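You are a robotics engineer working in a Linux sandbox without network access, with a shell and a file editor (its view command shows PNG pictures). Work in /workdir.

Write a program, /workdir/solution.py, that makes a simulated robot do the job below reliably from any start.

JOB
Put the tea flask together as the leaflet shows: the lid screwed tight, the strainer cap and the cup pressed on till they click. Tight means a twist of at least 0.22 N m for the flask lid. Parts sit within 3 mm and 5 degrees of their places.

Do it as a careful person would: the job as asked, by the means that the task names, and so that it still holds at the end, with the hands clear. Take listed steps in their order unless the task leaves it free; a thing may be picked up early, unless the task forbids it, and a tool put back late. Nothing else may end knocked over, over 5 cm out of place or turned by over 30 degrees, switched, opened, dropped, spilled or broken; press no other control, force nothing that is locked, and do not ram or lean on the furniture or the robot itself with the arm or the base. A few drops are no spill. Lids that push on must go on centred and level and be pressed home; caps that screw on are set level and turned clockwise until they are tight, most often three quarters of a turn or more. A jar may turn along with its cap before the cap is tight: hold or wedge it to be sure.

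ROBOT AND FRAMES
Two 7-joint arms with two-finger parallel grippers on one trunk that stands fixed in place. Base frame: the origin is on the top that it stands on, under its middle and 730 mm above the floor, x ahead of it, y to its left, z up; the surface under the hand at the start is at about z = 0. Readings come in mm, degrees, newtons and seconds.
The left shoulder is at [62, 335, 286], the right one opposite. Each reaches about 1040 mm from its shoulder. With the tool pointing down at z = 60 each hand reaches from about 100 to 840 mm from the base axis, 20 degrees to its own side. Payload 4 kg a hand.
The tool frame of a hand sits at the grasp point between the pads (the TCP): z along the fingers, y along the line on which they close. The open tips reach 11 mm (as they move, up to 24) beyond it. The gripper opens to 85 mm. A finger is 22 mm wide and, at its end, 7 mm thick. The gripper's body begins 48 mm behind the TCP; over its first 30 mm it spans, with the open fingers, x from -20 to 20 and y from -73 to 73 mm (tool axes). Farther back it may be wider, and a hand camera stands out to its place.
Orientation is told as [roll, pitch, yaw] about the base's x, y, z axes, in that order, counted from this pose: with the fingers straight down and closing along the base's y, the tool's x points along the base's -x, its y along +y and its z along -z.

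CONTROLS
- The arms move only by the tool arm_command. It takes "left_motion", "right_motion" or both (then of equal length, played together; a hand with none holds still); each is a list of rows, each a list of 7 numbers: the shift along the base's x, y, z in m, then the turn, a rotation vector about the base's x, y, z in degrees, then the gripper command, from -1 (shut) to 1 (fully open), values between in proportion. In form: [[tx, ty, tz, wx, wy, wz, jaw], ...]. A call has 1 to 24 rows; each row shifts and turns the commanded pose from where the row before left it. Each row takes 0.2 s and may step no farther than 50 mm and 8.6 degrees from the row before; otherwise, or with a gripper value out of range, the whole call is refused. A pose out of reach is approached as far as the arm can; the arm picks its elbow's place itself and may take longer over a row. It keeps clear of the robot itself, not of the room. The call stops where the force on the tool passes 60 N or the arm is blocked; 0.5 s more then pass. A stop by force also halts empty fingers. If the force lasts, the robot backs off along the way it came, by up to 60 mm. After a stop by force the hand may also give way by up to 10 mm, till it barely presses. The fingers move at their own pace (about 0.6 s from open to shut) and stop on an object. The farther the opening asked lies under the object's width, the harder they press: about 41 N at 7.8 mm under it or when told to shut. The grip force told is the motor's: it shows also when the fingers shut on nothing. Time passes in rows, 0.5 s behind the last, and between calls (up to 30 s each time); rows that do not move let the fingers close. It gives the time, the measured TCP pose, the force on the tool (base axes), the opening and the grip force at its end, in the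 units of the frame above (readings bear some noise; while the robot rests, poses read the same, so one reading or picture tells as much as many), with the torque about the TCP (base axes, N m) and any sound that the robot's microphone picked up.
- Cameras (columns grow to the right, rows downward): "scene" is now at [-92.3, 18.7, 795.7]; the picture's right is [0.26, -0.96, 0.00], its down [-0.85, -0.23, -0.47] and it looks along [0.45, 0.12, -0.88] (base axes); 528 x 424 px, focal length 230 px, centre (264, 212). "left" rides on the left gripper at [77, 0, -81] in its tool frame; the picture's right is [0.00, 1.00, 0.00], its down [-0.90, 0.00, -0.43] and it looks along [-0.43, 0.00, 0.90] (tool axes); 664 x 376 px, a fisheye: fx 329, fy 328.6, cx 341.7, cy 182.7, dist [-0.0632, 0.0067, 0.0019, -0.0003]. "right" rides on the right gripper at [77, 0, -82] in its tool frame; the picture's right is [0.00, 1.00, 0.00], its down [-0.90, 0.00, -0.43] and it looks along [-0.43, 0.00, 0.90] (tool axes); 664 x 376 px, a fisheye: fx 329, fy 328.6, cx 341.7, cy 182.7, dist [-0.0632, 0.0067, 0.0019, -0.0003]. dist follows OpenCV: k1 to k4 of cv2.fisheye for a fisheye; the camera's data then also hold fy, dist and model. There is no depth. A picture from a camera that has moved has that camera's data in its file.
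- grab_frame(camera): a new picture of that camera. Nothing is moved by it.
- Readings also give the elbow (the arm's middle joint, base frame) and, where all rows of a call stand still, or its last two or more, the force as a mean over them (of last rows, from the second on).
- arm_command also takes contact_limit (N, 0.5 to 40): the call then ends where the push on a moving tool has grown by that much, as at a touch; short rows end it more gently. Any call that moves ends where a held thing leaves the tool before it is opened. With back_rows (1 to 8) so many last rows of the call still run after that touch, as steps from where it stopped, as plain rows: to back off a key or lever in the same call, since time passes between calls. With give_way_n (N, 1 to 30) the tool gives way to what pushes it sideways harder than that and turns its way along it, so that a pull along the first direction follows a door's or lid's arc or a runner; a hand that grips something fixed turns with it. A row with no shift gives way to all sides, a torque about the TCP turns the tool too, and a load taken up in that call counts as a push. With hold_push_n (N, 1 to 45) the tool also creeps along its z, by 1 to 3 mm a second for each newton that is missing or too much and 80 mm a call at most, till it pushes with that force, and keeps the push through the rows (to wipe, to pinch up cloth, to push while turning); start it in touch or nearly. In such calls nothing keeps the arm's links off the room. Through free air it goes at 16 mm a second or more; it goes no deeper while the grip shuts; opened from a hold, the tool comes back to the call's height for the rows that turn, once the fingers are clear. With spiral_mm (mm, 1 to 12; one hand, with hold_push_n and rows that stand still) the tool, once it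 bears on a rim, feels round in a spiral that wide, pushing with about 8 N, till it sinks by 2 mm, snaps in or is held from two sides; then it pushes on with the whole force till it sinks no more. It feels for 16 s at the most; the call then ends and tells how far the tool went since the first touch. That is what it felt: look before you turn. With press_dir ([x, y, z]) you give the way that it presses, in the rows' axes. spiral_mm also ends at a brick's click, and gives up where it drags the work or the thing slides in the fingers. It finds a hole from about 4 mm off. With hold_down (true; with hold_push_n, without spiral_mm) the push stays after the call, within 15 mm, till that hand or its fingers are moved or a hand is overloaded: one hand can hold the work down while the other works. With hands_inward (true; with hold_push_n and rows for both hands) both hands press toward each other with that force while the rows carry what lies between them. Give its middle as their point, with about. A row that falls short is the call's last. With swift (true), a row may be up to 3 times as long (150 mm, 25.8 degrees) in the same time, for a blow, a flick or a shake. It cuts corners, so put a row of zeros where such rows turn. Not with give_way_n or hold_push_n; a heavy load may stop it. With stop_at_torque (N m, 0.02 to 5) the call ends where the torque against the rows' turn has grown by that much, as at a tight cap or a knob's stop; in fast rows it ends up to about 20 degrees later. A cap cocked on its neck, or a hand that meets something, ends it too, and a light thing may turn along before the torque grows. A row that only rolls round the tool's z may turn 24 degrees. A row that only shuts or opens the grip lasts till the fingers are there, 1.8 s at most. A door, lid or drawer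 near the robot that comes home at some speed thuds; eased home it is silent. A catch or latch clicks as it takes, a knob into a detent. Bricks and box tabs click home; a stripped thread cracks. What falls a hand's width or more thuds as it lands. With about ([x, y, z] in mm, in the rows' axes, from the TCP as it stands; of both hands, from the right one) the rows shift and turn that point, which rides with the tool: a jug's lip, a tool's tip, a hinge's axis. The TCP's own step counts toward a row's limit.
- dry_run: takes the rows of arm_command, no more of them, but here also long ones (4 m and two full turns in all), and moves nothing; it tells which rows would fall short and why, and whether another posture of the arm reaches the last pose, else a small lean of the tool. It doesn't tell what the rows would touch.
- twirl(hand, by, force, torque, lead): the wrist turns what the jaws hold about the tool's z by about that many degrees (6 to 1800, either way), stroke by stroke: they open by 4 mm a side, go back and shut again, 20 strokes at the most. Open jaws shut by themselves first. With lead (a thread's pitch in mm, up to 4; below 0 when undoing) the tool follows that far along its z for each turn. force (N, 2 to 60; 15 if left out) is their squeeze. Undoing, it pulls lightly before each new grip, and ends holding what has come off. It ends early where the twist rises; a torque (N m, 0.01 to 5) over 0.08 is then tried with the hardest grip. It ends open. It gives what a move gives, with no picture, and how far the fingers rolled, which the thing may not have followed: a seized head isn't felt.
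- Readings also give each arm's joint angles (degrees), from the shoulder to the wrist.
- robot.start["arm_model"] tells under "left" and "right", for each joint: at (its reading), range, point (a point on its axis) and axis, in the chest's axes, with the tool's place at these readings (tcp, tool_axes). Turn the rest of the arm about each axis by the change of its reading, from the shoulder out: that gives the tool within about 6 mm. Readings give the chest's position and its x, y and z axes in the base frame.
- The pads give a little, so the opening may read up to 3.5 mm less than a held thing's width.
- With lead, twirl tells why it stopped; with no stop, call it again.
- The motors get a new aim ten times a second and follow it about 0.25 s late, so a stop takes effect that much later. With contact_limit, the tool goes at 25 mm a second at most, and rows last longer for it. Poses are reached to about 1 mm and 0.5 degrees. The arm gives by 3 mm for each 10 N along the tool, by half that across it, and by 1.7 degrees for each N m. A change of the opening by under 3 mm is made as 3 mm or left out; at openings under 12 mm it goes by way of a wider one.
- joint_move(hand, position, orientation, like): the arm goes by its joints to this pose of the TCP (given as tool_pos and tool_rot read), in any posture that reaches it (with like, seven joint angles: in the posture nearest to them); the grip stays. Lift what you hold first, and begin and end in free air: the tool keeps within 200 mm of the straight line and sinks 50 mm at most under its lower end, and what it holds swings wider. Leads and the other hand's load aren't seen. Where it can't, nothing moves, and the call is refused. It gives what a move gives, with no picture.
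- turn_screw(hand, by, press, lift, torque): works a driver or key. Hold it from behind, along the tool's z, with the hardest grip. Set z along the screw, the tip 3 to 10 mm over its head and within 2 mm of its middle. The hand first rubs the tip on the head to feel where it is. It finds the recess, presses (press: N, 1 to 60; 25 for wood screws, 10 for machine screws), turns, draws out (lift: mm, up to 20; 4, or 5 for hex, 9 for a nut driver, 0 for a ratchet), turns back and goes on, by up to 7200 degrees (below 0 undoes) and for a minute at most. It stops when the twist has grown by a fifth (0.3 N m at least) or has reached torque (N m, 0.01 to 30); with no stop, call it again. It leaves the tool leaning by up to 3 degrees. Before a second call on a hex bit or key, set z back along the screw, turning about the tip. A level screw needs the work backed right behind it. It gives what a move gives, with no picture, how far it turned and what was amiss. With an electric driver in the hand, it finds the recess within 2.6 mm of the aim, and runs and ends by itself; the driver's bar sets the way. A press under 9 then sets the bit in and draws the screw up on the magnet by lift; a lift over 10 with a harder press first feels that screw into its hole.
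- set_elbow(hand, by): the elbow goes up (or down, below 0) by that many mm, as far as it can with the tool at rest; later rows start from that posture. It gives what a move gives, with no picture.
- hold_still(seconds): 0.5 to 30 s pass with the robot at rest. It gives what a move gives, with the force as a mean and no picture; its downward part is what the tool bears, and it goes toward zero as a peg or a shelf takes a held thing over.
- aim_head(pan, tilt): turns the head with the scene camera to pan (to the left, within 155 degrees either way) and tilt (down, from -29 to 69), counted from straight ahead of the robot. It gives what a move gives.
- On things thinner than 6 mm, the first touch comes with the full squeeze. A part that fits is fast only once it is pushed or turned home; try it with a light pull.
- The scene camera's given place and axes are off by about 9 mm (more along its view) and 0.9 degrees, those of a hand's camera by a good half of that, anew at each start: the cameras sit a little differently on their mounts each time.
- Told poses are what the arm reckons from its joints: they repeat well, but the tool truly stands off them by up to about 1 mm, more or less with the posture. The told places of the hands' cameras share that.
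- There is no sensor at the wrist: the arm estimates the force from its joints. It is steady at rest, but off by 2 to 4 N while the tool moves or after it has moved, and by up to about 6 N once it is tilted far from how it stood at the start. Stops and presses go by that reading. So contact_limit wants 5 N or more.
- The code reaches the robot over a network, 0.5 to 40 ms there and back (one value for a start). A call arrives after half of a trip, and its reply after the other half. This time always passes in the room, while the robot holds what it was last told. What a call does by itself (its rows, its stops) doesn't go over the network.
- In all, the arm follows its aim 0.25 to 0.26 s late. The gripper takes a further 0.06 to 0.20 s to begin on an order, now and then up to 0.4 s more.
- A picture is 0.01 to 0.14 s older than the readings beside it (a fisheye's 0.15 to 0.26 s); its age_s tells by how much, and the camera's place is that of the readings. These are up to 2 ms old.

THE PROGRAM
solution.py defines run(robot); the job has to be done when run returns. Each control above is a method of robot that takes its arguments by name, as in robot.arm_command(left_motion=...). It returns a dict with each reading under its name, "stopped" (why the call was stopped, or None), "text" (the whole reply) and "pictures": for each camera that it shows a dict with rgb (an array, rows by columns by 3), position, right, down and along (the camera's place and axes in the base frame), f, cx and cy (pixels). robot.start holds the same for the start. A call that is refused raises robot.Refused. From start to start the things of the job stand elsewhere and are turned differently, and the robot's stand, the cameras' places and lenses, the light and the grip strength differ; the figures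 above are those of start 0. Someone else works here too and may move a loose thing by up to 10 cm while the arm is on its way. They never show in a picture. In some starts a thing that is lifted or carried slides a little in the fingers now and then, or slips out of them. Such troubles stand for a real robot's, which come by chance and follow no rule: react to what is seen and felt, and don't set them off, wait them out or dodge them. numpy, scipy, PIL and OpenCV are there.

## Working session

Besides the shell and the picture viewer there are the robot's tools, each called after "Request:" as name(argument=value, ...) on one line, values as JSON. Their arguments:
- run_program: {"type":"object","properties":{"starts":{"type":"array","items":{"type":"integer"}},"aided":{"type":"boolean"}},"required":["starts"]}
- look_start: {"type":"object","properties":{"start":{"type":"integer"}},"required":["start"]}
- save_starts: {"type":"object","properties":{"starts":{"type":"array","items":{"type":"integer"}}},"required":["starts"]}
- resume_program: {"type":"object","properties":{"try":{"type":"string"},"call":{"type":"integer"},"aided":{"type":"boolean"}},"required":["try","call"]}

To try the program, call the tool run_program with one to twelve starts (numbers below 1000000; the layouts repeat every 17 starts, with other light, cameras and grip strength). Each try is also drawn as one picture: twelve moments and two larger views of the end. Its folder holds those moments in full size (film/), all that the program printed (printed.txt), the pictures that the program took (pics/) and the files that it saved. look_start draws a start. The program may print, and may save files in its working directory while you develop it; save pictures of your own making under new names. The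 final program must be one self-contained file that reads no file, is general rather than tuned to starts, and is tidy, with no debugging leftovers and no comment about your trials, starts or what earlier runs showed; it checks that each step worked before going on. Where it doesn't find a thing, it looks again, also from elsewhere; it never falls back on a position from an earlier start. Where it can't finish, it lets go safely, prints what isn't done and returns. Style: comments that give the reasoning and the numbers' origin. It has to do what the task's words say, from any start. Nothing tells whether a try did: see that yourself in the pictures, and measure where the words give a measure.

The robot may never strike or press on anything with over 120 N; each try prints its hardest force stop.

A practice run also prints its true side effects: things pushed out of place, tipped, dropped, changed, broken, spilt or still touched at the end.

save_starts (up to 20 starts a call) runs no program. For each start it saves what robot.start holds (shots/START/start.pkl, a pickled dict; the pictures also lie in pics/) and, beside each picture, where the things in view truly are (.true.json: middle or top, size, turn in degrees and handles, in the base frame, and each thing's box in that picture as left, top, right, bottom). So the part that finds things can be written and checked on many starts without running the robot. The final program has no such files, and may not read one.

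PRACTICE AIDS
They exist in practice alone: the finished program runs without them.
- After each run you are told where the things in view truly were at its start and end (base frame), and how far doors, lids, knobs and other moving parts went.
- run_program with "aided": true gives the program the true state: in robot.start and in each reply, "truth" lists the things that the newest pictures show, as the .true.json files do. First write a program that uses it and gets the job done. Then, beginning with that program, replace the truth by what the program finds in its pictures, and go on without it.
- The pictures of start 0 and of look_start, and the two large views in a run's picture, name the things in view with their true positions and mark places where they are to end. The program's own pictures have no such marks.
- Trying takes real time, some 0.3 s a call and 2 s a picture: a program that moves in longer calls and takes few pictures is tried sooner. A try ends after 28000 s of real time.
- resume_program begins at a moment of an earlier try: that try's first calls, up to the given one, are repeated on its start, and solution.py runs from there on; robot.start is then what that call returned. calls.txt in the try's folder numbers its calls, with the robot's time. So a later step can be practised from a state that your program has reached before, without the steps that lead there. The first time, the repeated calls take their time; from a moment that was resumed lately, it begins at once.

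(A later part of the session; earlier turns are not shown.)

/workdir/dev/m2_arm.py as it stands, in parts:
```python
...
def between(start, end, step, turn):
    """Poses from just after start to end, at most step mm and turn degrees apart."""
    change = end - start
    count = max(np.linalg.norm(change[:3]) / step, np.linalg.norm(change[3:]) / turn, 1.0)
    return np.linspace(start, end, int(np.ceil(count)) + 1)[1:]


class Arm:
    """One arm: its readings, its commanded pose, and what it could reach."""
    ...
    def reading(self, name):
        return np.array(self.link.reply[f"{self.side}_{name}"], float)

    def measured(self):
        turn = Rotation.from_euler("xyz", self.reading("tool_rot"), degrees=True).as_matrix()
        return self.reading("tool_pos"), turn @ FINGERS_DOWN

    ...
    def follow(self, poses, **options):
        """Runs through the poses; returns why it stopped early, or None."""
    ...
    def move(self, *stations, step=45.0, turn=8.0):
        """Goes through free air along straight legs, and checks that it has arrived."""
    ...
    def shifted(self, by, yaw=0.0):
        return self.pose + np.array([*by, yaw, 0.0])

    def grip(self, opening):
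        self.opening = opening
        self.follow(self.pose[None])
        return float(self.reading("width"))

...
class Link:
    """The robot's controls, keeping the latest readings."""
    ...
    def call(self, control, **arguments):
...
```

```bash
cd /workdir && for r in 006 007 008 009 010 011 012; do echo "== $r"; tail -n +1 runs/${r}_start5/printed.txt | cut -c1-260 | head -24; done; sed -n '/^def run/,$p' runs/008_start5/solution.py
```

```text
== 006
push [306.5, -58.2, 185.8] [0.2, 0.1, 0.1] F [-1.5, -0.2, 9.8] M [-0.05, 0.05, -0.03] q7 108.7 [('flask', [306.0, -58.0, 74.0], -139.0, 0), ('k lid', [306.0, -58.0, 165.0], 65.0, 0)] []
turn0.0 [306.4, -58.3, 185.5] [0.0, 0.1, -29.8] F [-1.6, 0.5, 8.3] M [0.1, -0.1, 0.08] q7 83.5 [('flask', [306.0, -58.0, 74.0], -139.0, 0), ('k lid', [306.0, -58.0, 164.0], 35.0, 0)] []
turn0.1 [305.9, -58.4, 185.2] [-0.1, 0.0, -59.7] F [-1.0, 0.3, 8.4] M [-0.07, -0.09, 0.04] q7 57.5 [('flask', [306.0, -58.0, 74.0], -139.0, 0), ('k lid', [306.0, -58.0, 164.0], 5.0, 0)] []
turn0.2 [305.8, -58.5, 184.8] [-0.1, 0.3, -89.8] F [-1.5, -0.4, 10.0] M [0.04, -0.01, 0.05] q7 31.3 [('flask', [306.0, -57.0, 74.0], -140.0, 0), ('k lid', [306.0, -58.0, 164.0], -25.0, 0)] []
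turn0.3 [305.7, -58.1, 184.5] [-0.1, 0.2, -119.6] F [-2.4, -0.8, 10.6] M [0.28, -0.05, -0.22] q7 4.4 [('flask', [306.0, -57.0, 74.0], -140.0, 0), ('k lid', [306.0, -57.0, 163.0], -55.0, 0)] []
turn0.4 [305.6, -57.7, 184.1] [-0.1, 0.2, -150.0] F [-2.8, 0.3, 9.4] M [-0.05, -0.22, 0.04] q7 -23.4 [('flask', [306.0, -57.0, 74.0], -141.0, 0), ('k lid', [307.0, -57.0, 163.0], -85.0, 0)] []
turn0.5 [306.8, -57.0, 183.8] [-0.1, 0.0, -179.9] F [-1.3, 0.5, 11.4] M [0.13, 0.05, -0.03] q7 -50.6 [('flask', [307.0, -57.0, 74.0], -142.0, 0), ('k lid', [308.0, -57.0, 163.0], -115.0, 0)] []
open [306.6, -57.1, 183.8] [-0.1, 0.0, -179.9] F [0.6, -0.7, 1.1] M [0.16, 0.0, -0.05] q7 -50.7 [('flask', [307.0, -57.0, 74.0], -142.0, 0), ('k lid', [307.0, -57.0, 163.0], -115.0, 0)] []
regrip [306.3, -59.0, 179.5] [0.2, 0.1, 0.1] F [-0.4, 0.2, 0.8] M [-0.04, -0.3, 0.0] q7 71.9 [('flask', [307.0, -58.0, 74.0], -142.0, 1), ('k lid', [307.0, -59.0, 163.0], -115.0, 1)] []
turn1.0 [306.4, -57.6, 178.9] [-0.2, 0.0, -30.0] F [0.2, 0.2, 9.4] M [0.1, 0.04, 0.05] q7 47.0 [('flask', [307.0, -57.0, 74.0], -143.0, 0), ('k lid', [307.0, -58.0, 162.0], -145.0, 0)] []
turn1.1 [306.4, -58.3, 178.4] [0.0, 0.3, -59.9] F [0.9, -0.2, 9.8] M [0.11, 0.24, -0.01] q7 23.3 [('flask', [307.0, -58.0, 74.0], -144.0, 0), ('k lid', [307.0, -58.0, 162.0], -175.0, 1)] []
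turn1.2 [306.3, -57.8, 178.0] [-0.2, 0.2, -90.0] F [0.1, 0.6, 9.6] M [0.23, 0.15, -0.16] q7 0.0 [('flask', [307.0, -57.0, 74.0], -144.0, 0), ('k lid', [307.0, -58.0, 162.0], 155.0, 0)] []
turn1.3 [306.5, -57.5, 177.7] [-0.2, 0.3, -119.6] F [0.6, 0.0, 10.4] M [0.2, 0.1, -0.02] q7 -22.6 [('flask', [307.0, -58.0, 74.0], -145.0, 0), ('k lid', [307.0, -58.0, 161.0], 125.0, 0)] []
turn1.4 [306.9, -57.4, 177.2] [-0.3, 0.2, -150.0] F [1.4, -0.3, 9.2] M [0.4, 0.12, -0.14] q7 -46.0 [('flask', [307.0, -58.0, 74.0], -145.0, 0), ('k lid', [307.0, -57.0, 161.0], 95.0, 0)] []
turn1.5 [307.1, -57.7, 176.8] [-0.2, 0.2, -179.8] F [1.3, -0.2, 8.1] M [0.13, -0.11, -0.07] q7 -69.9 [('flask', [307.0, -58.0, 74.0], -145.0, 0), ('k lid', [307.0, -57.0, 161.0], 65.0, 0)] []
open [307.0, -57.7, 176.8] [-0.2, 0.2, -179.8] F [0.7, -0.2, -0.4] M [-0.03, -0.03, -0.09] q7 -69.8 [('flask', [307.0, -58.0, 74.0], -145.0, 0), ('k lid', [307.0, -58.0, 161.0], 65.0, 0)] []
regrip [306.1, -58.9, 172.9] [0.1, 0.2, 0.2] F [0.6, 0.9, 0.3] M [-0.02, -0.01, -0.13] q7 66.1 [('flask', [307.0, -58.0, 74.0], -145.0, 0), ('k lid', [307.0, -59.0, 161.0], 65.0, 0)] []
turn2.0 [306.7, -57.9, 172.5] [-0.1, 0.1, -29.8] F [0.6, 2.0, 8.9] M [-0.11, 0.12, -0.11] q7 40.3 [('flask', [308.0, -58.0, 74.0], -146.0, 0), ('k lid', [308.0, -58.0, 160.0], 35.0, 0)] []
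turn2.1 [307.1, -57.6, 172.1] [-0.1, 0.1, -59.9] F [-0.3, 0.2, 11.5] M [-0.04, 0.14, 0.13] q7 15.3 [('flask', [308.0, -58.0, 74.0], -146.0, 0), ('k lid', [308.0, -58.0, 160.0], 5.0, 0)] []
turn2.2 [306.9, -57.7, 172.1] [0.1, 0.3, -89.8] F [1.1, 2.0, 12.0] M [-0.14, 0.08, -0.09] q7 -9.0 [('flask', [308.0, -58.0, 74.0], -147.0, 0), ('k lid', [307.0, -59.0, 160.0], -25.0, 0)] []
turn2.3 [307.5, -57.9, 171.6] [-0.1, 0.3, -119.9] F [0.7, 1.2, 9.2] M [-0.02, -0.11, -0.12] q7 -32.3 [('flask', [308.0, -58.0, 74.0], -147.0, 0), ('k lid', [307.0, -58.0, 159.0], -55.0, 0)] []
turn2.4 [307.6, -57.9, 171.3] [0.0, 0.3, -150.0] F [1.4, 0.5, 9.7] M [0.01, -0.29, 0.09] q7 -55.3 [('flask', [308.0, -58.0, 74.0], -148.0, 0), ('k lid', [307.0, -58.0, 159.0], -85.0, 0)] []
turn2.5 [307.8, -58.3, 170.9] [-0.1, 0.4, -179.8] F [1.1, -0.8, 9.6] M [0.11, -0.33, 0.01] q7 -78.1 [('flask', [308.0, -58.0, 74.0], -148.0, 0), ('k lid', [307.0, -58.0, 159.0], -115.0, 0)] []
open [308.4, -58.3, 170.8] [-0.1, 0.2, -179.9] F [-1.0, 0.0, 0.7] M [0.13, -0.25, -0.02] q7 -77.9 [('flask', [308.0, -58.0, 74.0], -148.0, 0), ('k lid', [308.0, -58.0, 159.0], -115.0, 0)] []
== 007
push [306.5, -58.6, 166.8] [-0.3, 0.2, 0.1] F [-0.6, -2.3, 9.8] M [0.1, -0.2, 0.0] q7 66.5 [('flask', [308.0, -59.0, 74.0], -148.0, 0), ('k lid', [308.0, -59.0, 159.0], -115.0, 0)] []
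turn0.0 [306.6, -58.2, 166.4] [-0.1, 0.0, -29.9] F [1.0, 1.3, 10.3] M [0.05, 0.08, -0.12] q7 40.6 [('flask', [308.0, -59.0, 74.0], -148.0, 0), ('k lid', [308.0, -59.0, 158.0], -145.0, 0)] []
turn0.1 [306.8, -57.2, 166.3] [-0.1, 0.1, -59.9] F [0.9, 0.5, 12.0] M [-0.08, 0.0, -0.08] q7 15.6 [('flask', [308.0, -58.0, 74.0], -148.0, 0), ('k lid', [308.0, -58.0, 158.0], -175.0, 0)] []
turn0.2 [307.1, -57.7, 166.0] [0.0, 0.4, -89.8] F [1.1, 0.8, 10.1] M [0.03, 0.0, 0.06] q7 -8.6 [('flask', [308.0, -59.0, 74.0], -148.0, 0), ('k lid', [307.0, -59.0, 158.0], 155.0, 0)] []
turn0.3 [307.4, -57.8, 165.5] [0.1, 0.4, -119.7] F [1.5, 0.7, 9.8] M [-0.05, -0.14, 0.01] q7 -32.0 [('flask', [308.0, -59.0, 74.0], -149.0, 0), ('k lid', [307.0, -59.0, 157.0], 125.0, 0)] []
turn0.4 [307.7, -58.3, 165.2] [0.1, 0.4, -149.9] F [2.3, -0.3, 10.3] M [0.11, 0.07, 0.01] q7 -55.0 [('flask', [307.0, -59.0, 74.0], -150.0, 0), ('k lid', [307.0, -59.0, 157.0], 95.0, 0)] []
turn0.5 [308.1, -59.0, 164.7] [0.0, 0.3, -179.9] F [1.6, -0.9, 9.9] M [-0.01, -0.3, -0.11] q7 -77.7 [('flask', [307.0, -59.0, 74.0], -150.0, 0), ('k lid', [307.0, -59.0, 157.0], 65.0, 0)] []
open [308.3, -59.1, 164.7] [0.0, 0.3, -179.9] F [-0.4, 0.0, 0.9] M [0.2, -0.31, -0.11] q7 -77.6 [('flask', [308.0, -59.0, 74.0], -150.0, 0), ('k lid', [308.0, -59.0, 157.0], 65.0, 0)] []
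regrip [306.5, -59.1, 161.4] [0.2, 0.3, 0.2] F [-0.7, -1.0, 1.7] M [0.16, -0.07, -0.18] q7 65.2 [('flask', [308.0, -59.0, 74.0], -150.0, 0), ('k lid', [308.0, -59.0, 157.0], 65.0, 0)] []
turn1.0 [307.2, -57.6, 161.1] [0.5, 0.0, -30.1] F [2.3, 1.7, 9.1] M [-0.04, -0.24, 0.1] q7 38.6 [('flask', [309.0, -58.0, 74.0], -167.0, 0), ('k lid', [308.0, -58.0, 157.0], 35.0, 0)] []
turn1.1 [306.2, -57.3, 160.9] [0.2, 0.1, -59.7] F [-0.6, -2.2, 11.7] M [0.11, -0.07, 0.17] q7 13.5 [('flask', [307.0, -58.0, 74.0], 164.0, 0), ('k lid', [307.0, -58.0, 156.0], 5.0, 0)] []
turn1.2 [306.2, -57.3, 160.7] [0.0, 0.2, -89.7] F [-0.3, 0.1, 10.0] M [0.18, -0.1, -0.08] q7 -11.0 [('flask', [306.0, -58.0, 74.0], 135.0, 0), ('k lid', [307.0, -58.0, 157.0], -25.0, 0)] []
turn1.3 [306.7, -57.8, 160.2] [-0.1, 0.2, -119.7] F [-1.4, -1.1, 9.7] M [0.12, -0.01, 0.11] q7 -34.6 [('flask', [306.0, -59.0, 74.0], 105.0, 0), ('k lid', [307.0, -59.0, 156.0], -55.0, 0)] []
turn1.4 [307.1, -57.4, 159.9] [-0.2, 0.2, -149.6] F [-0.1, 1.4, 9.9] M [-0.06, -0.02, -0.03] q7 -57.4 [('flask', [307.0, -58.0, 74.0], 75.0, 0), ('k lid', [307.0, -58.0, 157.0], -84.0, 0)] []
turn1.5 [306.9, -57.9, 159.7] [0.1, 0.2, -179.8] F [0.1, -1.9, 10.3] M [0.25, -0.12, -0.02] q7 -80.6 [('flask', [306.0, -58.0, 74.0], 45.0, 0), ('k lid', [306.0, -58.0, 157.0], -114.0, 0)] []
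open [306.8, -58.0, 159.7] [0.1, 0.2, -179.8] F [0.1, -0.5, 0.5] M [0.23, -0.12, -0.09] q7 -80.5 [('flask', [306.0, -58.0, 74.0], 45.0, 0), ('k lid', [306.0, -58.0, 157.0], -114.0, 0)] []
regrip [306.3, -59.3, 155.7] [-0.2, 0.0, 0.2] F [-0.5, 0.2, 0.8] M [-0.06, -0.09, -0.04] q7 65.6 [('flask', [306.0, -59.0, 74.0], 45.0, 0), ('k lid', [306.0, -59.0, 157.0], -114.0, 0)] []
== 008
left hand would fall short: row 1 (row 1: joint 4 at its end (1 is at the shoulder); short by 85.0 mm and 0.0 degrees; no clear posture reaches the last pose from here; it does with the tool turned by [0.0, 30.0, 0.0] degrees about the base axes)
{'stopped': None, 'text': 'every row is in reach', 'every row is in reach': '', 'truth': [{'name': 'tea flask', 'centre': [306.0, -59.0, 74.0], 'size': [53.0, 53.0, 148.0], 'yaw': -139.0, 'tilt': 0, 'foot_top_z': [0.0, 148.0]}, {'name': 'seal ring', 'centre': 
clock: 17.3
left_tool_pos: [400.3, -0.3, 300.2]
left_tool_rot: [0.2, -0.1, -0.1]
left_ft_force: [-0.9, -0.1, 0.2]
left_moment: [0.13, -0.09, 0.01]
left_width: 85.1
left_grip_force: 0.1
left_joint angles: [32.2, 24.7, -18.7, 77.6, 8.0, 79.1, 129.2]
left_elbow: [210.2, 241.9, 669.0]
right_tool_pos: [400.0, -169.6, 400.2]
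right_tool_rot: [0.1, -61.9, 90.1]
right_ft_force: [2.3, -1.7, 0.1]
right_moment: [0.26, -0.05, 0.06]
right_width: 85.1
right_grip_force: 0.0
right_joint angles: [-25.5, 11.9, -8.4, 107.2, -55.8, 89.5, -57.1]
right_elbow: [135.0, -372.1, 697.9]
chest position: [0.0, -0.1, 285.8]
chest axes: [[1.0, 0.0, 0.0], [0.0, 1.0, 0.0], [0.0, 0.0, 1.0]]
head pan, tilt: [-29.4, 65.9]
 t 17.3 left p [400.3, -0.3, 300.2] r [0.2, -0.1, -0.1] F [-0.9, -0.1, 0.2] M [0.13, -0.09, 0.01] w 85.1 g 0.1 q [32.2, 24.7, -18.7, 77.6, 8.0, 79.1, 129.2] stop None []
 t 21.4 left p [400.1, -0.1, 300.1] r [0.0, -0.1, 90.2] F [-0.1, -0.1, -0.8] M [0.1, 0.05, 0.0] w 53.1 g 0.1 q [44.2, 23.3, 0.3, 78.2, -0.1, 78.5, 45.9] stop None []
== 009
seal ring 1 [1, 0, 0] start [307.  -59.3 175.6] end [306.5 -58.3 142.8] [-0.3, 0.2, 0.6] F0 [306. -59.] [([306.0, -59.0, 74.0], 0), ([307.0, -59.0, 125.0], 0)]
seal ring 1 [0, 1, 0] start [305.3 -58.1 175.4] end [305.  -58.7 142.5] [1.2, -0.9, 0.6] F0 [306. -59.] [([305.0, -58.0, 74.0], 0), ([305.0, -59.0, 125.0], 0)]
seal ring 2 [1, 0, 0] start [307.2 -57.9 175.2] end [306.6 -58.5 142.5] [-0.2, 0.9, 1.8] F0 [305. -58.] [([305.0, -59.0, 74.0], 0), ([307.0, -59.0, 125.0], 0)]
seal ring 2 [0, 1, 0] start [305.1 -56.2 175.2] end [305.1 -56.2 142.3] [0.2, 0.4, 1.0] F0 [305. -58.] [([305.0, -58.0, 74.0], 0), ([305.0, -57.0, 125.0], 0)]
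seal ring 3 [1, 0, 0] start [308.4 -57.8 175.3] end [308.  -57.7 170.1] [0.0, 0.4, 0.7] F0 [305. -58.] [([305.0, -58.0, 74.0], 0), ([308.0, -58.0, 153.0], 0)]
seal ring 3 [0, 1, 0] start [305.3 -54.8 174.2] end [305.3 -55.  142.4] [-0.3, -1.1, 0.3] F0 [305. -58.] [([305.0, -57.0, 74.0], 1), ([306.0, -56.0, 126.0], 1)]
seal ring 4.5 [1, 0, 0] start [309.6 -58.5 175.3] end [309.  -57.3 170.2] [-0.1, -0.1, 0.9] F0 [305. -58.] [([305.0, -58.0, 74.0], 0), ([309.0, -58.0, 153.0], 0)]
seal ring 4.5 [0, 1, 0] start [305.4 -53.3 174.3] end [305.8 -53.5 169.9] [-0.1, 0.3, 1.7] F0 [305. -58.] [([305.0, -58.0, 74.0], 0), ([306.0, -54.0, 153.0], 1)]
seal ring 0 [1, 0, 0] start [305.4 -58.3 174.9] end [304.8 -58.  142.1] [-0.2, -0.6, 0.8] F0 [305. -58.] [([305.0, -58.0, 74.0], 0), ([305.0, -59.0, 125.0], 0)]
tea strainer 1 [1, 0, 0] start [305.9 -58.2 233.4] end [305.3 -57.8 172.1] [-0.6, -0.6, 1.8] F0 [305. -58.] [([305.0, -58.0, 74.0], 0), ([305.0, -59.0, 126.0], 0)]
tea strainer 1 [0, 1, 0] start [305.2 -57.5 232.4] end [305.1 -57.1 171.9] [-0.2, -1.4, 0.3] F0 [305. -58.] [([305.0, -58.0, 74.0], 0), ([306.0, -58.0, 126.0], 1)]
tea strainer 2 [1, 0, 0] start [307.4 -57.4 233.6] end [306.3 -57.4 172. ] [-1.2, 0.2, 2.2] F0 [305. -58.] [([306.0, -58.0, 74.0], 0), ([307.0, -58.0, 126.0], 0)]
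tea strainer 2 [0, 1, 0] start [304.8 -56.7 232.5] end [304.1 -56.4 171.5] [0.0, -0.4, 0.8] F0 [305. -58.] [([305.0, -58.0, 74.0], 0), ([305.0, -57.0, 126.0], 0)]
tea strainer 3 [1, 0, 0] start [307.7 -58.6 233.2] end [307. -58. 172.] [-1.5, 0.2, 1.3] F0 [305. -58.] [([306.0, -58.0, 74.0], 1), ([307.0, -59.0, 126.0], 0)]
tea strainer 3 [0, 1, 0] start [305.3 -55.3 233.4] end [305.3 -55.6 171.5] [-0.2, 0.0, 0.6] F0 [305. -58.] [([305.0, -57.0, 74.0], 0), ([306.0, -57.0, 126.0], 0)]
tea strainer 4.5 [1, 0, 0] start [308.9 -57.  232.7] end [309.4 -55.6 226.2] [-0.1, 0.1, 0.7] F0 [305. -57.] [([305.0, -57.0, 74.0], 0), ([310.0, -57.0, 181.0], 0)]
tea strainer 4.5 [0, 1, 0] start [304.7 -52.3 233.2] end [304.7 -52.4 226.2] [-0.8, -1.9, 0.6] F0 [305. -57.] [([305.0, -57.0, 74.0], 0), ([305.0, -53.0, 180.0], 1)]
tea strainer 0 [1, 0, 0] start [304.9 -57.7 232.4] end [305.1 -57.3 171.4] [0.7, 0.1, 1.5] F0 [305. -57.] [([305.0, -57.0, 74.0], 0), ([305.0, -58.0, 126.0], 0)]
strainer cap 1 [1, 0, 0] start [305.7 -56.4 200. ] end [305.9 -56.5 189.1] [-1.0, -1.9, 1.3] F0 [305. -57.] [([305.0, -57.0, 74.0], 0), ([306.0, -57.0, 165.0], 0)]
strainer cap 1 [0, 1, 0] start [304.7 -56.  199.7] end [304.8 -55.8 189.1] [-0.9, -0.8, 1.7] F0 [305. -57.] [([305.0, -57.0, 74.0], 0), ([305.0, -56.0, 165.0], 0)]
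strainer cap 2 [1, 0, 0] start [306.6 -56.7 200. ] end [306.3 -56.8 188.9] [-0.2, -0.9, 2.6] F0 [305. -57.] [([305.0, -57.0, 74.0], 0), ([307.0, -57.0, 165.0], 0)]
strainer cap 2 [0, 1, 0] start [305.7 -55.2 200. ] end [305.9 -55.  189.1] [-0.2, -1.0, 1.5] F0 [305. -57.] [([305.0, -57.0, 74.0], 0), ([306.0, -55.0, 165.0], 0)]
strainer cap 3 [1, 0, 0] start [307.8 -57.4 199.7] end [307.3 -56.9 189.1] [-0.8, -0.9, 1.3] F0 [305. -57.] [([306.0, -57.0, 74.0], 0), ([308.0, -57.0, 165.0], 0)]
strainer cap 3 [0, 1, 0] start [305.2 -54.5 200.4] end [305.2 -54.5 189. ] [0.4, -1.4, 1.4] F0 [305. -57.] [([305.0, -57.0, 74.0], 0), ([305.0, -55.0, 165.0], 1)]
== 010
begin t 206.3 right p [460.2, -48.7, 177.3] r [-0.2, -0.1, 89.3] F [0.5, 0.2, 0.1] M [-0.05, 0.01, 0.01] w 75.2 g 0.1 q [2.7, 83.9, -117.4, 88.0, 84.3, 117.3, 175.8] stop None []
shut t 207.9 right p [460.2, -48.7, 177.2] r [-0.2, -0.1, 88.9] F [0.9, 0.5, 0.5] M [-0.07, 0.07, 0.03] w 0.0 g 33.0 q [2.7, 83.8, -117.3, 88.0, 84.3, 117.2, 175.4] stop None []
   T {'name': 'flask lid', 'centre': [496.0, -46.0, 27.0], 'size': [51.0, 51.0, 53.0], 'yaw': 65.0, 'tilt': 0, 'foot_top_z': [0.0, 53.0]}
up t 208.7 right p [460.4, -49.0, 181.7] r [-0.1, -0.1, 88.9] F [1.0, -0.5, 0.1] M [0.14, 0.16, -0.23] w 0.0 g 32.3 q [2.7, 83.3, -117.4, 87.6, 83.9, 117.4, 175.5] stop None []
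   | []
   T {'name': 'flask lid', 'centre': [496.0, -46.0, 27.0], 'size': [51.0, 51.0, 53.0], 'yaw': 65.0, 'tilt': 0, 'foot_top_z': [0.0, 53.0]}
over t 210.1 right p [305.0, -56.2, 260.8] r [-0.8, 0.2, 89.9] F [0.1, -0.1, 0.5] M [0.2, 0.06, -0.11] w 0.0 g 31.9 q [1.9, 61.6, -112.8, 102.0, 57.2, 104.1, 156.1] stop None []
   | []
   T {'name': 'flask lid', 'centre': [496.0, -46.0, 27.0], 'size': [51.0, 51.0, 53.0], 'yaw': 65.0, 'tilt': 0, 'foot_top_z': [0.0, 53.0]}
== 011
 t 221.3 right p [350.4, -330.3, 399.4] r [0.1, -0.2, 179.9] F [0.0, -0.7, -0.2] M [0.18, 0.02, -0.09] w 85.1 g 0.1 q [-0.7, -3.1, -0.5, 92.5, 0.1, 90.8, 0.2] stop None []
 t 230.5 left p [496.4, -46.2, 53.6] r [0.1, -0.1, 90.0] F [0.3, 1.9, 1.4] M [-0.24, 0.16, 0.14] w 51.2 g 45.6 q [39.4, 50.8, -2.4, 76.2, 2.3, 53.2, 47.8] stop None []
STOPPED stopped in row 8 (left hand): the force on the tool changed by as much as was asked; the commanded pose now lies on the row's line, as far along as the tool got
2 off t 236.6 left p [307.4, -57.2, 210.8] r [0.3, -0.1, 90.0] F [0.4, 1.5, 0.3] M [-0.2, 0.22, 0.16] w 51.2 g 45.5 q [52.9, 25.9, -6.2, 91.6, 2.8, 62.9, 30.3] stop stopped in row 8 (left hand): the force on the tool changed by as much as was asked; the comman
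STOPPED stopped in row 8 (left hand): the force on the tool changed by as much as was asked; the commanded pose now lies on the row's line, as far along as the tool got
3 off t 240.2 left p [304.7, -53.6, 211.4] r [-0.1, 0.1, 90.0] F [-0.6, 0.0, 1.1] M [0.01, -0.03, -0.01] w 51.2 g 45.5 q [52.8, 25.1, -6.5, 92.9, 3.1, 62.0, 29.9] stop stopped in row 8 (left hand): the force on the tool changed by as much as was asked; the com
STOPPED stopped in row 13 (left hand): the force on the tool changed by as much as was asked; the commanded pose now lies on the row's line, as far along as the tool got
0 off t 244.9 left p [304.9, -57.5, 191.6] r [0.0, 0.2, 89.9] F [-0.7, 0.7, 0.3] M [0.0, 0.04, 0.19] w 51.2 g 45.7 q [52.7, 26.8, -7.0, 94.2, 3.6, 59.1, 29.3] stop stopped in row 13 (left hand): the force on the tool changed by as much as was asked; the comman
Traceback (most recent call last):
  File "solution.py", line 84, in run
    r=b.call('joint_move',hand='right',position=hi.tolist(),orientation=[0,-62,115],like=ik('right',hi,Rh)[0][0].tolist()); b.show('right')
  File "solution.py", line 11, in call
    r=getattr(s.r,name)(**k)
Refused: it found no way there; nothing moved
== 012
(array([[ -4.5,  26.1,  -0. , 113.8, -50.4,  85.5, -34.2],
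       [ -4.5,  26.1,  -0. , 113.8, 129.6, -85.5, 145.8]]), array([ 244.83930793, -344.67026183,  663.74575267]))
 t 248.7 right p [330.1, -114.9, 278.3] r [0.4, -62.0, 114.5] F [-0.6, -8.0, 1.8] M [0.21, -0.16, 0.02] w 85.5 g 0.8 q [-3.7, 25.9, 1.7, 114.0, -50.4, 86.3, -33.7] stop None []
 t 250.9 right p [331.7, -111.5, 128.3] r [-0.6, -61.9, 116.1] F [2.1, -3.1, 0.5] M [0.2, -0.12, -0.09] w 85.1 g 0.1 q [-4.0, 46.3, 0.5, 118.0, -54.5, 70.7, -14.0] stop None []
 t 254.3 right p [305.1, -57.4, 94.7] r [-0.5, -61.8, 115.5] F [2.9, -3.6, 0.4] M [0.46, 0.0, 0.0] w 85.1 g 0.1 q [1.0, 50.7, -3.8, 122.8, -64.4, 61.7, -7.9] stop None []
held t 255.9 right p [305.2, -57.5, 94.5] r [-0.2, -61.9, 115.2] F [2.5, -4.2, 0.8] M [0.23, -0.08, -0.04] w 52.1 g 45.7 q [0.9, 50.9, -3.9, 122.7, -64.4, 61.8, -8.0] stop None []
   T {'name': 'tea flask', 'centre': [305.0, -57.0, 74.0], 'size': [53.0, 53.0, 148.0], 'yaw': -135.0, 'tilt': 0, 'foot_top_z': [0.0, 148.0]}
   T {'name': 'flask lid', 'centre': [305.0, -57.0, 165.0], 'size': [51.0, 51.0, 53.0], 'yaw': 64.0, 'tilt': 0, 'foot_top_z': [138.0, 191.0]}
 t 255.9 left p [305.2, -56.8, 191.3] r [0.0, 0.0, 89.9] F [-0.7, 1.7, -0.9] M [0.15, 0.11, 0.14] w 51.2 g 45.4 q [52.7, 26.9, -6.9, 94.1, 3.6, 59.3, 29.3] stop None []
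regrip [304.6, -57.0, 190.7] [-0.1, 0.1, 170.0] F [1.0, 0.6, -0.9] M [0.01, 0.15, 0.01] Mh [0.23, -0.04, 0.01] [2.5, -3.7, 1.3] q7 -20.4 [([305.0, -57.0, 74.0], -135.0), ([305.0, -57.0, 165.0], 64.0)] []
turned [305.5, -56.7, 189.0] [0.0, 0.2, 10.3] F [-0.7, 2.3, 4.9] M [0.05, 0.2, 0.06] Mh [0.21, -0.06, -0.05] [2.6, -4.0, 1.5] q7 115.3 [([305.0, -57.0, 74.0], -135.0), ([305.0, -57.0, 163.0], -95.0)] []
regrip [304.9, -56.7, 188.6] [0.1, 0.3, 169.9] F [-0.7, 0.8, -0.6] M [-0.01, 0.0, 0.07] Mh [0.13, -0.07, 0.07] [2.7, -3.3, 1.1] q7 -1.0 [([305.0, -57.0, 74.0], -135.0), ([305.0, -57.0, 163.0], -95.0)] []
turned [304.9, -57.1, 186.5] [0.2, 0.2, 9.9] F [0.8, 3.0, 4.5] M [-0.09, 0.34, 0.01] Mh [0.22, -0.04, 0.02] [3.2, -4.0, 1.3] q7 130.3 [([305.0, -57.0, 74.0], -135.0), ([305.0, -57.0, 161.0], 105.0)] []
regrip [305.2, -57.0, 184.9] [-0.1, 0.2, 169.9] F [-0.3, 0.7, -0.1] M [0.0, 0.06, 0.07] Mh [0.12, -0.08, 0.11] [3.1, -3.5, 1.2] q7 6.2 [([305.0, -57.0, 74.0], -135.0), ([305.0, -57.0, 161.0], 105.0)] []
turned [304.9, -57.0, 183.4] [-0.1, 0.2, 10.3] F [-1.0, 1.0, 5.6] M [0.17, 0.21, 0.12] Mh [0.17, 0.04, 0.01] [3.8, -4.9, 0.7] q7 139.9 [([305.0, -57.0, 74.0], -135.0), ([305.0, -57.0, 159.0], -55.0)] []
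regrip [304.9, -56.9, 184.1] [0.2, 0.3, 169.9] F [-0.1, 0.8, 1.1] M [0.02, 0.11, 0.05] Mh [0.16, -0.03, 0.06] [3.7, -3.5, 1.6] q7 3.2 [([305.0, -57.0, 74.0], -135.0), ([305.0, -57.0, 159.0], -55.0)] []
turned [305.2, -57.0, 182.4] [0.3, 0.1, 10.2] F [0.2, 1.9, 4.4] M [-0.24, 0.3, 0.09] Mh [0.48, -0.24, 0.1] [3.9, -3.9, 0.9] q7 134.9 [([305.0, -57.0, 74.0], -135.0), ([305.0, -57.0, 157.0], 145.0)] []
regrip [305.2, -56.8, 182.9] [0.1, 0.3, 170.0] F [-0.7, 1.1, -1.2] M [-0.12, 0.08, -0.1] Mh [0.15, -0.12, 0.11] [3.1, -2.9, 1.2] q7 6.4 [([305.0, -57.0, 74.0], -135.0), ([305.0, -57.0, 157.0], 145.0)] []
turned [305.4, -57.1, 182.2] [0.2, 0.2, 110.1] F [-1.7, 1.9, 4.0] M [0.0, 0.09, 0.0] Mh [0.17, 0.07, 0.08] [4.1, -3.3, 1.3] q7 58.8 [([305.0, -57.0, 74.0], -135.0), ([305.0, -57.0, 157.0], 85.0)] []
step0 [305.4, -56.8, 181.9] [0.2, 0.3, 106.3] F [-1.9, 1.0, 6.5] M [0.25, 0.22, 0.05] Mh [0.07, 0.08, -0.03] [4.0, -2.7, 0.3] q7 62.5 [([305.0, -57.0, 74.0], -135.0), ([305.0, -57.0, 157.0], 82.0)] []
step1 [305.3, -57.0, 181.9] [0.2, 0.3, 102.3] F [-1.6, 2.2, 6.4] M [0.05, 0.05, 0.05] Mh [0.28, 0.11, 0.03] [4.2, -3.6, 0.6] q7 65.9 [([305.0, -57.0, 74.0], -135.0), ([305.0, -57.0, 157.0], 78.0)] []
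step2 [305.3, -56.9, 181.8] [0.2, 0.4, 98.2] F [-3.0, 2.3, 5.7] M [-0.04, -0.3, 0.0] Mh [0.39, 0.25, 0.05] [4.4, -3.3, 0.5] q7 69.4 [([305.0, -57.0, 74.0], -135.0), ([305.0, -57.0, 157.0], 74.0)] []
step3 [305.3, -57.0, 181.8] [0.2, 0.3, 94.0] F [-2.1, 2.5, 6.3] M [0.14, 0.08, -0.06] Mh [0.07, 0.03, -0.03] [3.9, -3.4, 0.8] q7 72.8 [([305.0, -57.0, 74.0], -135.0), ([305.0, -57.0, 157.0], 69.0)] []
step4 [305.3, -57.1, 181.7] [0.2, 0.3, 90.0] F [-2.0, 2.2, 6.0] M [0.11, 0.05, 0.01] Mh [0.24, 0.12, -0.04] [3.8, -3.7, 0.5] q7 76.8 [([305.0, -57.0, 74.0], -135.0), ([305.0, -57.0, 157.0], 65.0)] []
def run(robot):
    b=Bot(robot)
    print(robot.dry_run(left_motion=[[-0.2,0.2,-0.3,0,0,0,1]])['text'])
    r=robot.dry_run(left_motion=[[0,0,0,0,0,170,1],[-0.28,-0.08,0,0,0,0,1],[0,0,-0.2,0,0,0,1],[0,0,-0.13,0,0,0,1]]); print(r)
    b.go('right',[450,-330,330]); b.go('left',[400,150,330])
    b.go('left',[400,0,300],rpy(0,0,0))
    r=b.call('joint_move',hand='right',position=[400,-170,400],orientation=[0,-62,90]); print(r['text'])
    b.pic('right'); b.show('left')
    b.jawto('left',53); b.pic('right')
    b.go('left',[400,0,300],rpy(0,0,90)); b.pic('right'); b.show('left')
    b.jawto('left',85); b.pic('right')
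    b.jawto('left',0); b.pic('right')
    b.go('left',[400,0,300],rpy(0,0,170)); b.go('left',[400,0,300],rpy(0,0,-90)); b.pic('right'); b.show('left')
    b.go('left',[400,200,380])
    b.go('right',[400,-250,400],rpy(0,0,90))
    b.go('right',[200,-150,330],rpy(0,0,150))
    b.look('right',[250,-120,260],[0,0,100]); b.look('right',[250,-120,400],[0,0,300]);
    b.go('right',[250,-150,330],rpy(0,0,150)); b.go('right',[120,0,300],rpy(0,0,178)); b.pic('right'); b.show('right')
```

```bash
cd /workdir && tail -8 runs/011_start5/calls.txt; head -5 runs/012_start5/calls.txt; grep -n "" runs/012_start5/calls.txt | sed -n '1,4p;225,260p' ; tail -n +24 runs/012_start5/printed.txt | cut -c1-230
```

```text
211 234.4 s arm_command
212 236.6 s arm_command
213 237.4 s arm_command
214 238.1 s arm_command
215 240.2 s arm_command
216 240.9 s arm_command
217 241.7 s arm_command
218 244.9 s arm_command
1 2.5 s arm_command
2 5.4 s arm_command
3 6.4 s arm_command
4 8.1 s arm_command
5 9.2 s arm_command
1:1 2.5 s arm_command
2:2 5.4 s arm_command
3:3 6.4 s arm_command
4:4 8.1 s arm_command
225:225 254.3 s grab_frame
226:226 255.9 s arm_command
227:227 256.0 s grab_frame
228:228 256.0 s grab_frame
229:229 257.2 s arm_command
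230:230 258.7 s arm_command
231:231 260.2 s arm_command
232:232 260.9 s arm_command
233:233 262.4 s arm_command
234:234 262.4 s grab_frame
235:235 267.1 s arm_command
236:236 267.1 s grab_frame
237:237 268.7 s arm_command
238:238 271.5 s arm_command
239:239 272.2 s arm_command
240:240 274.2 s arm_command
241:241 274.3 s grab_frame
242:242 279.0 s arm_command
243:243 279.0 s grab_frame
244:244 279.9 s arm_command
245:245 282.8 s arm_command
246:246 283.5 s arm_command
247:247 284.9 s arm_command
248:248 285.0 s grab_frame
249:249 289.7 s arm_command
250:250 289.7 s grab_frame
251:251 291.1 s arm_command
252:252 294.1 s arm_command
253:253 294.8 s arm_command
254:254 296.5 s arm_command
255:255 296.5 s grab_frame
256:256 301.2 s arm_command
257:257 301.2 s grab_frame
258:258 303.2 s arm_command
259:259 306.1 s arm_command
260:260 306.9 s arm_command
step4 [305.3, -57.1, 181.7] [0.2, 0.3, 90.0] F [-2.0, 2.2, 6.0] M [0.11, 0.05, 0.01] Mh [0.24, 0.12, -0.04] [3.8, -3.7, 0.5] q7 76.8 [([305.0, -57.0, 74.0], -135.0), ([305.0, -57.0, 157.0], 65.0)] []
step5 [305.4, -57.0, 181.7] [0.1, 0.1, 86.4] F [-2.2, 0.9, 6.7] M [0.15, -0.03, 0.29] Mh [0.08, 0.1, -0.21] [3.8, -3.5, 0.5] q7 79.7 [([305.0, -57.0, 74.0], -135.0), ([305.0, -57.0, 157.0], 62.0)] []
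step6 [305.6, -56.9, 181.6] [0.1, 0.3, 83.2] F [-1.4, 0.1, 5.6] M [0.19, 0.2, 0.56] Mh [0.05, -0.11, -0.46] [4.5, -2.9, 1.1] q7 82.4 [([305.0, -57.0, 74.0], -136.0), ([305.0, -57.0, 157.0], 59.0)] []
step7 [305.6, -57.5, 181.1] [0.1, 0.1, 79.0] F [-1.3, 0.4, 5.9] M [0.11, 0.21, 0.54] Mh [0.14, 0.04, -0.51] [5.0, -3.3, 1.1] q7 85.7 [([305.0, -57.0, 74.0], -136.0), ([305.0, -57.0, 157.0], 58.0)] []
step8 [305.4, -57.5, 180.7] [0.1, 0.3, 74.5] F [-2.1, 1.4, 4.6] M [-0.12, 0.03, 0.34] Mh [0.07, 0.07, -0.26] [4.7, -3.9, 1.2] q7 90.2 [([305.0, -57.0, 74.0], -136.0), ([305.0, -57.0, 157.0], 59.0)] []
step9 [305.3, -57.7, 180.6] [0.0, 0.2, 71.2] F [-1.3, 1.0, 4.8] M [-0.04, 0.08, 0.72] Mh [0.06, 0.03, -0.49] [5.3, -2.9, 1.5] q7 92.8 [([305.0, -57.0, 74.0], -136.0), ([305.0, -57.0, 156.0], 58.0)] []
step10 [305.4, -57.8, 180.5] [0.0, 0.3, 67.6] F [-2.2, -0.7, 4.2] M [-0.08, 0.12, 0.95] Mh [0.17, 0.08, -0.74] [4.8, -2.7, 1.3] q7 95.8 [([306.0, -57.0, 74.0], -137.0), ([306.0, -57.0, 156.0], 57.0)] []
step11 [304.8, -58.1, 180.6] [0.0, 0.3, 63.2] F [-1.4, -0.9, 3.8] M [-0.14, 0.12, 0.75] Mh [0.04, -0.04, -0.52] [3.2, -1.8, 0.9] q7 99.3 [([305.0, -58.0, 74.0], -141.0), ([305.0, -58.0, 156.0], 52.0)] []
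step12 [305.3, -57.7, 180.3] [0.0, 0.4, 59.9] F [-1.6, 0.1, 4.7] M [-0.01, -0.01, 1.18] Mh [0.23, 0.16, -0.96] [1.7, -0.4, 0.7] q7 102.8 [([305.0, -57.0, 74.0], -141.0), ([306.0, -57.0, 157.0], 51.0)] []
step13 [305.8, -57.4, 180.0] [-0.1, 0.2, 55.3] F [-1.3, 1.2, 1.5] M [-0.18, -0.2, 0.83] Mh [0.4, 0.14, -0.83] [2.9, -2.8, 0.9] q7 106.5 [([306.0, -58.0, 74.0], -141.0), ([306.0, -58.0, 156.0], 50.0)] []
step14 [305.3, -57.2, 179.8] [-0.1, 0.2, 50.9] F [1.4, 0.5, 3.3] M [-0.06, -0.1, 0.59] Mh [0.27, -0.02, -0.68] [1.9, -2.1, 0.6] q7 110.1 [([305.0, -58.0, 74.0], -141.0), ([305.0, -58.0, 157.0], 51.0)] []
step15 [305.8, -57.3, 179.7] [0.0, 0.2, 46.7] F [1.0, 0.1, 2.7] M [-0.01, 0.0, 0.42] Mh [0.25, -0.01, -0.5] [2.3, -2.3, 0.7] q7 113.5 [([305.0, -58.0, 74.0], -141.0), ([305.0, -58.0, 156.0], 51.0)] []
step16 [305.5, -57.5, 179.6] [0.0, 0.2, 43.0] F [0.0, 0.4, 3.6] M [0.03, 0.13, 0.51] Mh [0.15, 0.01, -0.56] [2.4, -1.4, -0.1] q7 117.1 [([305.0, -58.0, 74.0], -141.0), ([305.0, -58.0, 156.0], 51.0)] []
step17 [305.8, -57.0, 179.6] [-0.2, 0.2, 39.6] F [1.0, -1.3, -0.6] M [-0.1, -0.13, 1.01] Mh [0.38, -0.09, -1.08] [-0.1, -2.5, 0.5] q7 119.9 [([305.0, -58.0, 74.0], -142.0), ([305.0, -58.0, 157.0], 50.0)] []
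step18 [305.8, -57.1, 179.5] [-0.1, -0.1, 36.1] F [2.1, -0.6, -0.2] M [-0.13, -0.16, 1.3] Mh [0.33, -0.08, -1.31] [-1.5, -2.9, 1.1] q7 122.4 [([305.0, -58.0, 74.0], -142.0), ([305.0, -58.0, 157.0], 49.0)] []
step19 [305.5, -57.7, 179.4] [0.1, 0.0, 31.3] F [1.6, -0.4, 0.8] M [-0.19, -0.05, 0.81] Mh [0.36, 0.05, -0.74] [1.3, -2.4, 0.9] q7 126.3 [([305.0, -58.0, 74.0], -141.0), ([305.0, -58.0, 157.0], 50.0)] []
step20 [305.3, -57.8, 179.3] [0.0, 0.0, 26.9] F [0.6, 0.4, 0.8] M [0.19, 0.14, 0.62] Mh [0.1, -0.11, -0.59] [1.4, -2.1, 1.1] q7 130.5 [([305.0, -58.0, 74.0], -141.0), ([305.0, -58.0, 157.0], 50.0)] []
step21 [305.5, -57.3, 179.2] [-0.1, 0.1, 23.0] F [0.5, -1.3, 1.7] M [0.41, 0.41, 0.65] Mh [-0.16, 0.01, -0.57] [1.4, -1.6, 1.8] q7 133.7 [([305.0, -58.0, 74.0], -141.0), ([305.0, -57.0, 157.0], 50.0)] []
```

```bash
cd /workdir && cat > dev/t1.py <<'EOF'
def run(robot):
    link=Link(robot); arms=[Arm(link,s) for s in ('left','right')]
    L,R=arms
    def tr():
        r=link.call('grab_frame',camera='left'); t={x['name']:x for x in r['truth']}
        return t['tea flask']['centre'],t['tea flask']['yaw'],t['flask lid']['centre'],t['flask lid']['yaw'],'rel',(t['flask lid']['yaw']-t['tea flask']['yaw'])%360
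    def rep(tag): print(tag,L.reading('tool_pos'),L.reading('tool_rot'),L.reading('ft_force'),L.reading('moment'),tr())
    rep('start')
    c=L.pose.copy()
    for s in range(4):
        L.grip(66); c[2]=L.measured()[0][2]; c[3]=170
        L.move(c,turn=20); L.grip(0)
        L.follow(between(L.pose,L.shifted([0,0,-1.8],-165),5,8)); rep('turned')
    L.grip(66); c[2]=L.measured()[0][2]; c[3]=170
    L.move(c,turn=20); L.grip(0)
    L.follow(between(L.pose,L.shifted([0,0,0],-40),5,8)); rep('turned')
    L.follow(np.repeat(L.pose[None],6,0),hold_push_n=30); rep('push')
    for k in range(10):
        L.follow(between(L.pose,L.shifted([0,0,0],-8),5,2),hold_push_n=30); rep('step')
    L.grip(66); rep('open')
EOF
cat dev/m1_head.py dev/m2_arm.py dev/m4_room.py dev/t1.py > solution.py
```

```text
(no output)
```

Request:
resume_program(try="runs/011_start5", call=218, aided=true)

```text
start 5: the program ran to its end; ended at 311 s after 50 calls; force stops 0; side effects: none; picture: runs/017_start5/film.png
truly, at the start (base frame, mm): tea flask middle [306.0, -59.0, 74.0], turned -139.0 degrees; seal ring middle [245.0, -158.0, 5.0], turned -135.0 degrees; tea strainer middle [390.0, 42.0, 33.0], turned -63.0 degrees; strainer cap middle [372.0, -162.0, 11.0], turned -115.0 degrees; flask lid middle [496.0, -46.0, 27.0], turned 65.0 degrees; flask cup middle [567.0, -193.0, 20.0], turned 114.0 degrees; flask leaflet middle [456.0, 218.0, 133.0], turned -2.0 degrees; guest cup middle [733.0, -126.0, 36.0], turned -159.0 degrees
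truly, at the end (base frame, mm): tea flask middle [307.0, -60.0, 74.0], turned 53.0 degrees; seal ring middle [307.0, -59.0, 125.0], turned 54.0 degrees; tea strainer middle [308.0, -60.0, 126.0], turned 113.0 degrees; flask lid middle [307.0, -60.0, 158.0], turned -4.0 degrees; flask cup middle [567.0, -193.0, 20.0], turned 114.0 degrees; flask leaflet middle [456.0, 218.0, 133.0], turned -2.0 degrees; cracked propeller middle [-65.0, -170.0, 16.0], turned 20.0 degrees; guest cup middle [733.0, -126.0, 36.0], turned -159.0 degrees; dimpled guest glass middle [738.0, -40.0, 28.0], turned 127.0 degrees; tall guest glass middle [733.0, 42.0, 50.0], turned -171.0 degrees
04.0, -56.0, 163.0], -101.0, 'rel', 72.0)
turned [304.4 -57.2 188.8] [0.  0.2 4.9] [ 0.2 -0.5  1.6] [0.2  0.22 0.19] ([307.0, -58.0, 74.0], 143.0, [307.0, -57.0, 162.0], 94.0, 'rel', 311.0)
turned [304.4 -57.  186.3] [-0.2  0.3  4.6] [-0.7  0.3  3.3] [-0.13  0.03  0.12] ([303.0, -57.0, 74.0], 113.0, [303.0, -57.0, 160.0], -72.0, 'rel', 175.0)
turned [305.4 -57.3 183.9] [-0.2  0.1  4.6] [1.9 1.1 2.2] [-0.33 -0.06  0.12] ([307.0, -57.0, 74.0], 70.0, [307.0, -57.0, 159.0], 124.0, 'rel', 54.0)
turned [305.4 -56.9 183. ] [  0.5   0.4 129.8] [-0.1  0.  -0.8] [0.05 0.05 0.15] ([308.0, -60.0, 74.0], 54.0, [307.0, -60.0, 159.0], 84.0, 'rel', 30.0)
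push [306.6 -58.  174.8] [1.000e-01 9.000e-01 1.298e+02] [-2.2  0.7 23.5] [ 0.15 -0.14  0.11] ([308.0, -60.0, 74.0], 54.0, [308.0, -60.0, 159.0], 83.0, 'rel', 29.0)
step [307.  -58.3 167. ] [-1.00e-01  8.00e-01  1.22e+02] [-1.2  0.6 21. ] [-0.15  0.01  0.12] ([308.0, -60.0, 74.0], 54.0, [308.0, -60.0, 159.0], 75.0, 'rel', 21.0)
step [307.3 -58.1 159.1] [-1.000e-01  9.000e-01  1.137e+02] [ 0.4  0.3 20.6] [-0.21  0.12  0.12] ([308.0, -60.0, 74.0], 54.0, [308.0, -60.0, 158.0], 64.0, 'rel', 10.0)
step [307.6 -58.2 154.8] [ -0.2   0.7 105.8] [-1.2  3.3 29.6] [-0.25  0.09  0.09] ([308.0, -60.0, 74.0], 54.0, [308.0, -61.0, 158.0], 52.0, 'rel', 358.0)
step [308.  -58.2 154.7] [-0.1  0.7 98. ] [-1.8  3.  30.6] [-0.02  0.2   0.04] ([308.0, -60.0, 74.0], 54.0, [308.0, -61.0, 158.0], 44.0, 'rel', 350.0)
step [308.3 -58.  154.5] [-0.2  0.8 89.8] [ 0.4  2.2 30. ] [-0.05  0.36  0.23] ([308.0, -61.0, 74.0], 54.0, [308.0, -61.0, 158.0], 36.0, 'rel', 342.0)
step [308.5 -58.1 154.4] [-0.2  0.7 82. ] [ 0.1  2.2 28.9] [-0.11  0.24  0.26] ([308.0, -61.0, 74.0], 54.0, [308.0, -61.0, 158.0], 28.0, 'rel', 334.0)
step [308.8 -58.3 154.3] [-0.1  0.7 74.1] [-0.3  2.4 30.2] [-0.13  0.16  0.24] ([308.0, -61.0, 74.0], 54.0, [308.0, -61.0, 158.0], 20.0, 'rel', 326.0)
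step [309.2 -58.4 154.1] [-0.1  0.7 66. ] [-0.5  2.2 30.1] [0.02 0.18 0.14] ([308.0, -61.0, 74.0], 54.0, [308.0, -61.0, 158.0], 12.0, 'rel', 318.0)
step [309.4 -58.6 154. ] [-0.1  0.7 57.9] [-0.2  3.4 28.5] [-0.2   0.2   0.12] ([308.0, -61.0, 74.0], 54.0, [308.0, -61.0, 158.0], 4.0, 'rel', 310.0)
step [309.1 -58.7 154. ] [-0.3  0.6 50. ] [ 2.   2.2 30.8] [0.05 0.4  0.09] ([308.0, -61.0, 74.0], 53.0, [308.0, -61.0, 158.0], -4.0, 'rel', 303.0)
open [309.  -58.  154.1] [ 0.   0.7 49.9] [ 0.4  0.1 -0.5] [ 0.01  0.15 -0.01] ([307.0, -60.0, 74.0], 53.0, [307.0, -60.0, 158.0], -4.0, 'rel', 303.0)
```

```bash
cd /workdir && cat runs/017_start5/printed.txt
```

```text
start [304.9 -57.4 191.6] [ 0.   0.2 89.9] [-0.7  0.7  0.3] [0.   0.04 0.19] ([305.0, -57.0, 74.0], -135.0, [305.0, -58.0, 165.0], 64.0, 'rel', 199.0)
turned [305.2 -56.4 190.6] [0.3 0.3 4.7] [-1.4  0.8  2.5] [0.24 0.07 0.04] ([303.0, -57.0, 74.0], -173.0, [304.0, -56.0, 163.0], -101.0, 'rel', 72.0)
turned [304.4 -57.2 188.8] [0.  0.2 4.9] [ 0.2 -0.5  1.6] [0.2  0.22 0.19] ([307.0, -58.0, 74.0], 143.0, [307.0, -57.0, 162.0], 94.0, 'rel', 311.0)
turned [304.4 -57.  186.3] [-0.2  0.3  4.6] [-0.7  0.3  3.3] [-0.13  0.03  0.12] ([303.0, -57.0, 74.0], 113.0, [303.0, -57.0, 160.0], -72.0, 'rel', 175.0)
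turned [305.4 -57.3 183.9] [-0.2  0.1  4.6] [1.9 1.1 2.2] [-0.33 -0.06  0.12] ([307.0, -57.0, 74.0], 70.0, [307.0, -57.0, 159.0], 124.0, 'rel', 54.0)
turned [305.4 -56.9 183. ] [  0.5   0.4 129.8] [-0.1  0.  -0.8] [0.05 0.05 0.15] ([308.0, -60.0, 74.0], 54.0, [307.0, -60.0, 159.0], 84.0, 'rel', 30.0)
push [306.6 -58.  174.8] [1.000e-01 9.000e-01 1.298e+02] [-2.2  0.7 23.5] [ 0.15 -0.14  0.11] ([308.0, -60.0, 74.0], 54.0, [308.0, -60.0, 159.0], 83.0, 'rel', 29.0)
step [307.  -58.3 167. ] [-1.00e-01  8.00e-01  1.22e+02] [-1.2  0.6 21. ] [-0.15  0.01  0.12] ([308.0, -60.0, 74.0], 54.0, [308.0, -60.0, 159.0], 75.0, 'rel', 21.0)
step [307.3 -58.1 159.1] [-1.000e-01  9.000e-01  1.137e+02] [ 0.4  0.3 20.6] [-0.21  0.12  0.12] ([308.0, -60.0, 74.0], 54.0, [308.0, -60.0, 158.0], 64.0, 'rel', 10.0)
step [307.6 -58.2 154.8] [ -0.2   0.7 105.8] [-1.2  3.3 29.6] [-0.25  0.09  0.09] ([308.0, -60.0, 74.0], 54.0, [308.0, -61.0, 158.0], 52.0, 'rel', 358.0)
step [308.  -58.2 154.7] [-0.1  0.7 98. ] [-1.8  3.  30.6] [-0.02  0.2   0.04] ([308.0, -60.0, 74.0], 54.0, [308.0, -61.0, 158.0], 44.0, 'rel', 350.0)
step [308.3 -58.  154.5] [-0.2  0.8 89.8] [ 0.4  2.2 30. ] [-0.05  0.36  0.23] ([308.0, -61.0, 74.0], 54.0, [308.0, -61.0, 158.0], 36.0, 'rel', 342.0)
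step [308.5 -58.1 154.4] [-0.2  0.7 82. ] [ 0.1  2.2 28.9] [-0.11  0.24  0.26] ([308.0, -61.0, 74.0], 54.0, [308.0, -61.0, 158.0], 28.0, 'rel', 334.0)
step [308.8 -58.3 154.3] [-0.1  0.7 74.1] [-0.3  2.4 30.2] [-0.13  0.16  0.24] ([308.0, -61.0, 74.0], 54.0, [308.0, -61.0, 158.0], 20.0, 'rel', 326.0)
step [309.2 -58.4 154.1] [-0.1  0.7 66. ] [-0.5  2.2 30.1] [0.02 0.18 0.14] ([308.0, -61.0, 74.0], 54.0, [308.0, -61.0, 158.0], 12.0, 'rel', 318.0)
step [309.4 -58.6 154. ] [-0.1  0.7 57.9] [-0.2  3.4 28.5] [-0.2   0.2   0.12] ([308.0, -61.0, 74.0], 54.0, [308.0, -61.0, 158.0], 4.0, 'rel', 310.0)
step [309.1 -58.7 154. ] [-0.3  0.6 50. ] [ 2.   2.2 30.8] [0.05 0.4  0.09] ([308.0, -61.0, 74.0], 53.0, [308.0, -61.0, 158.0], -4.0, 'rel', 303.0)
open [309.  -58.  154.1] [ 0.   0.7 49.9] [ 0.4  0.1 -0.5] [ 0.01  0.15 -0.01] ([307.0, -60.0, 74.0], 53.0, [307.0, -60.0, 158.0], -4.0, 'rel', 303.0)
```

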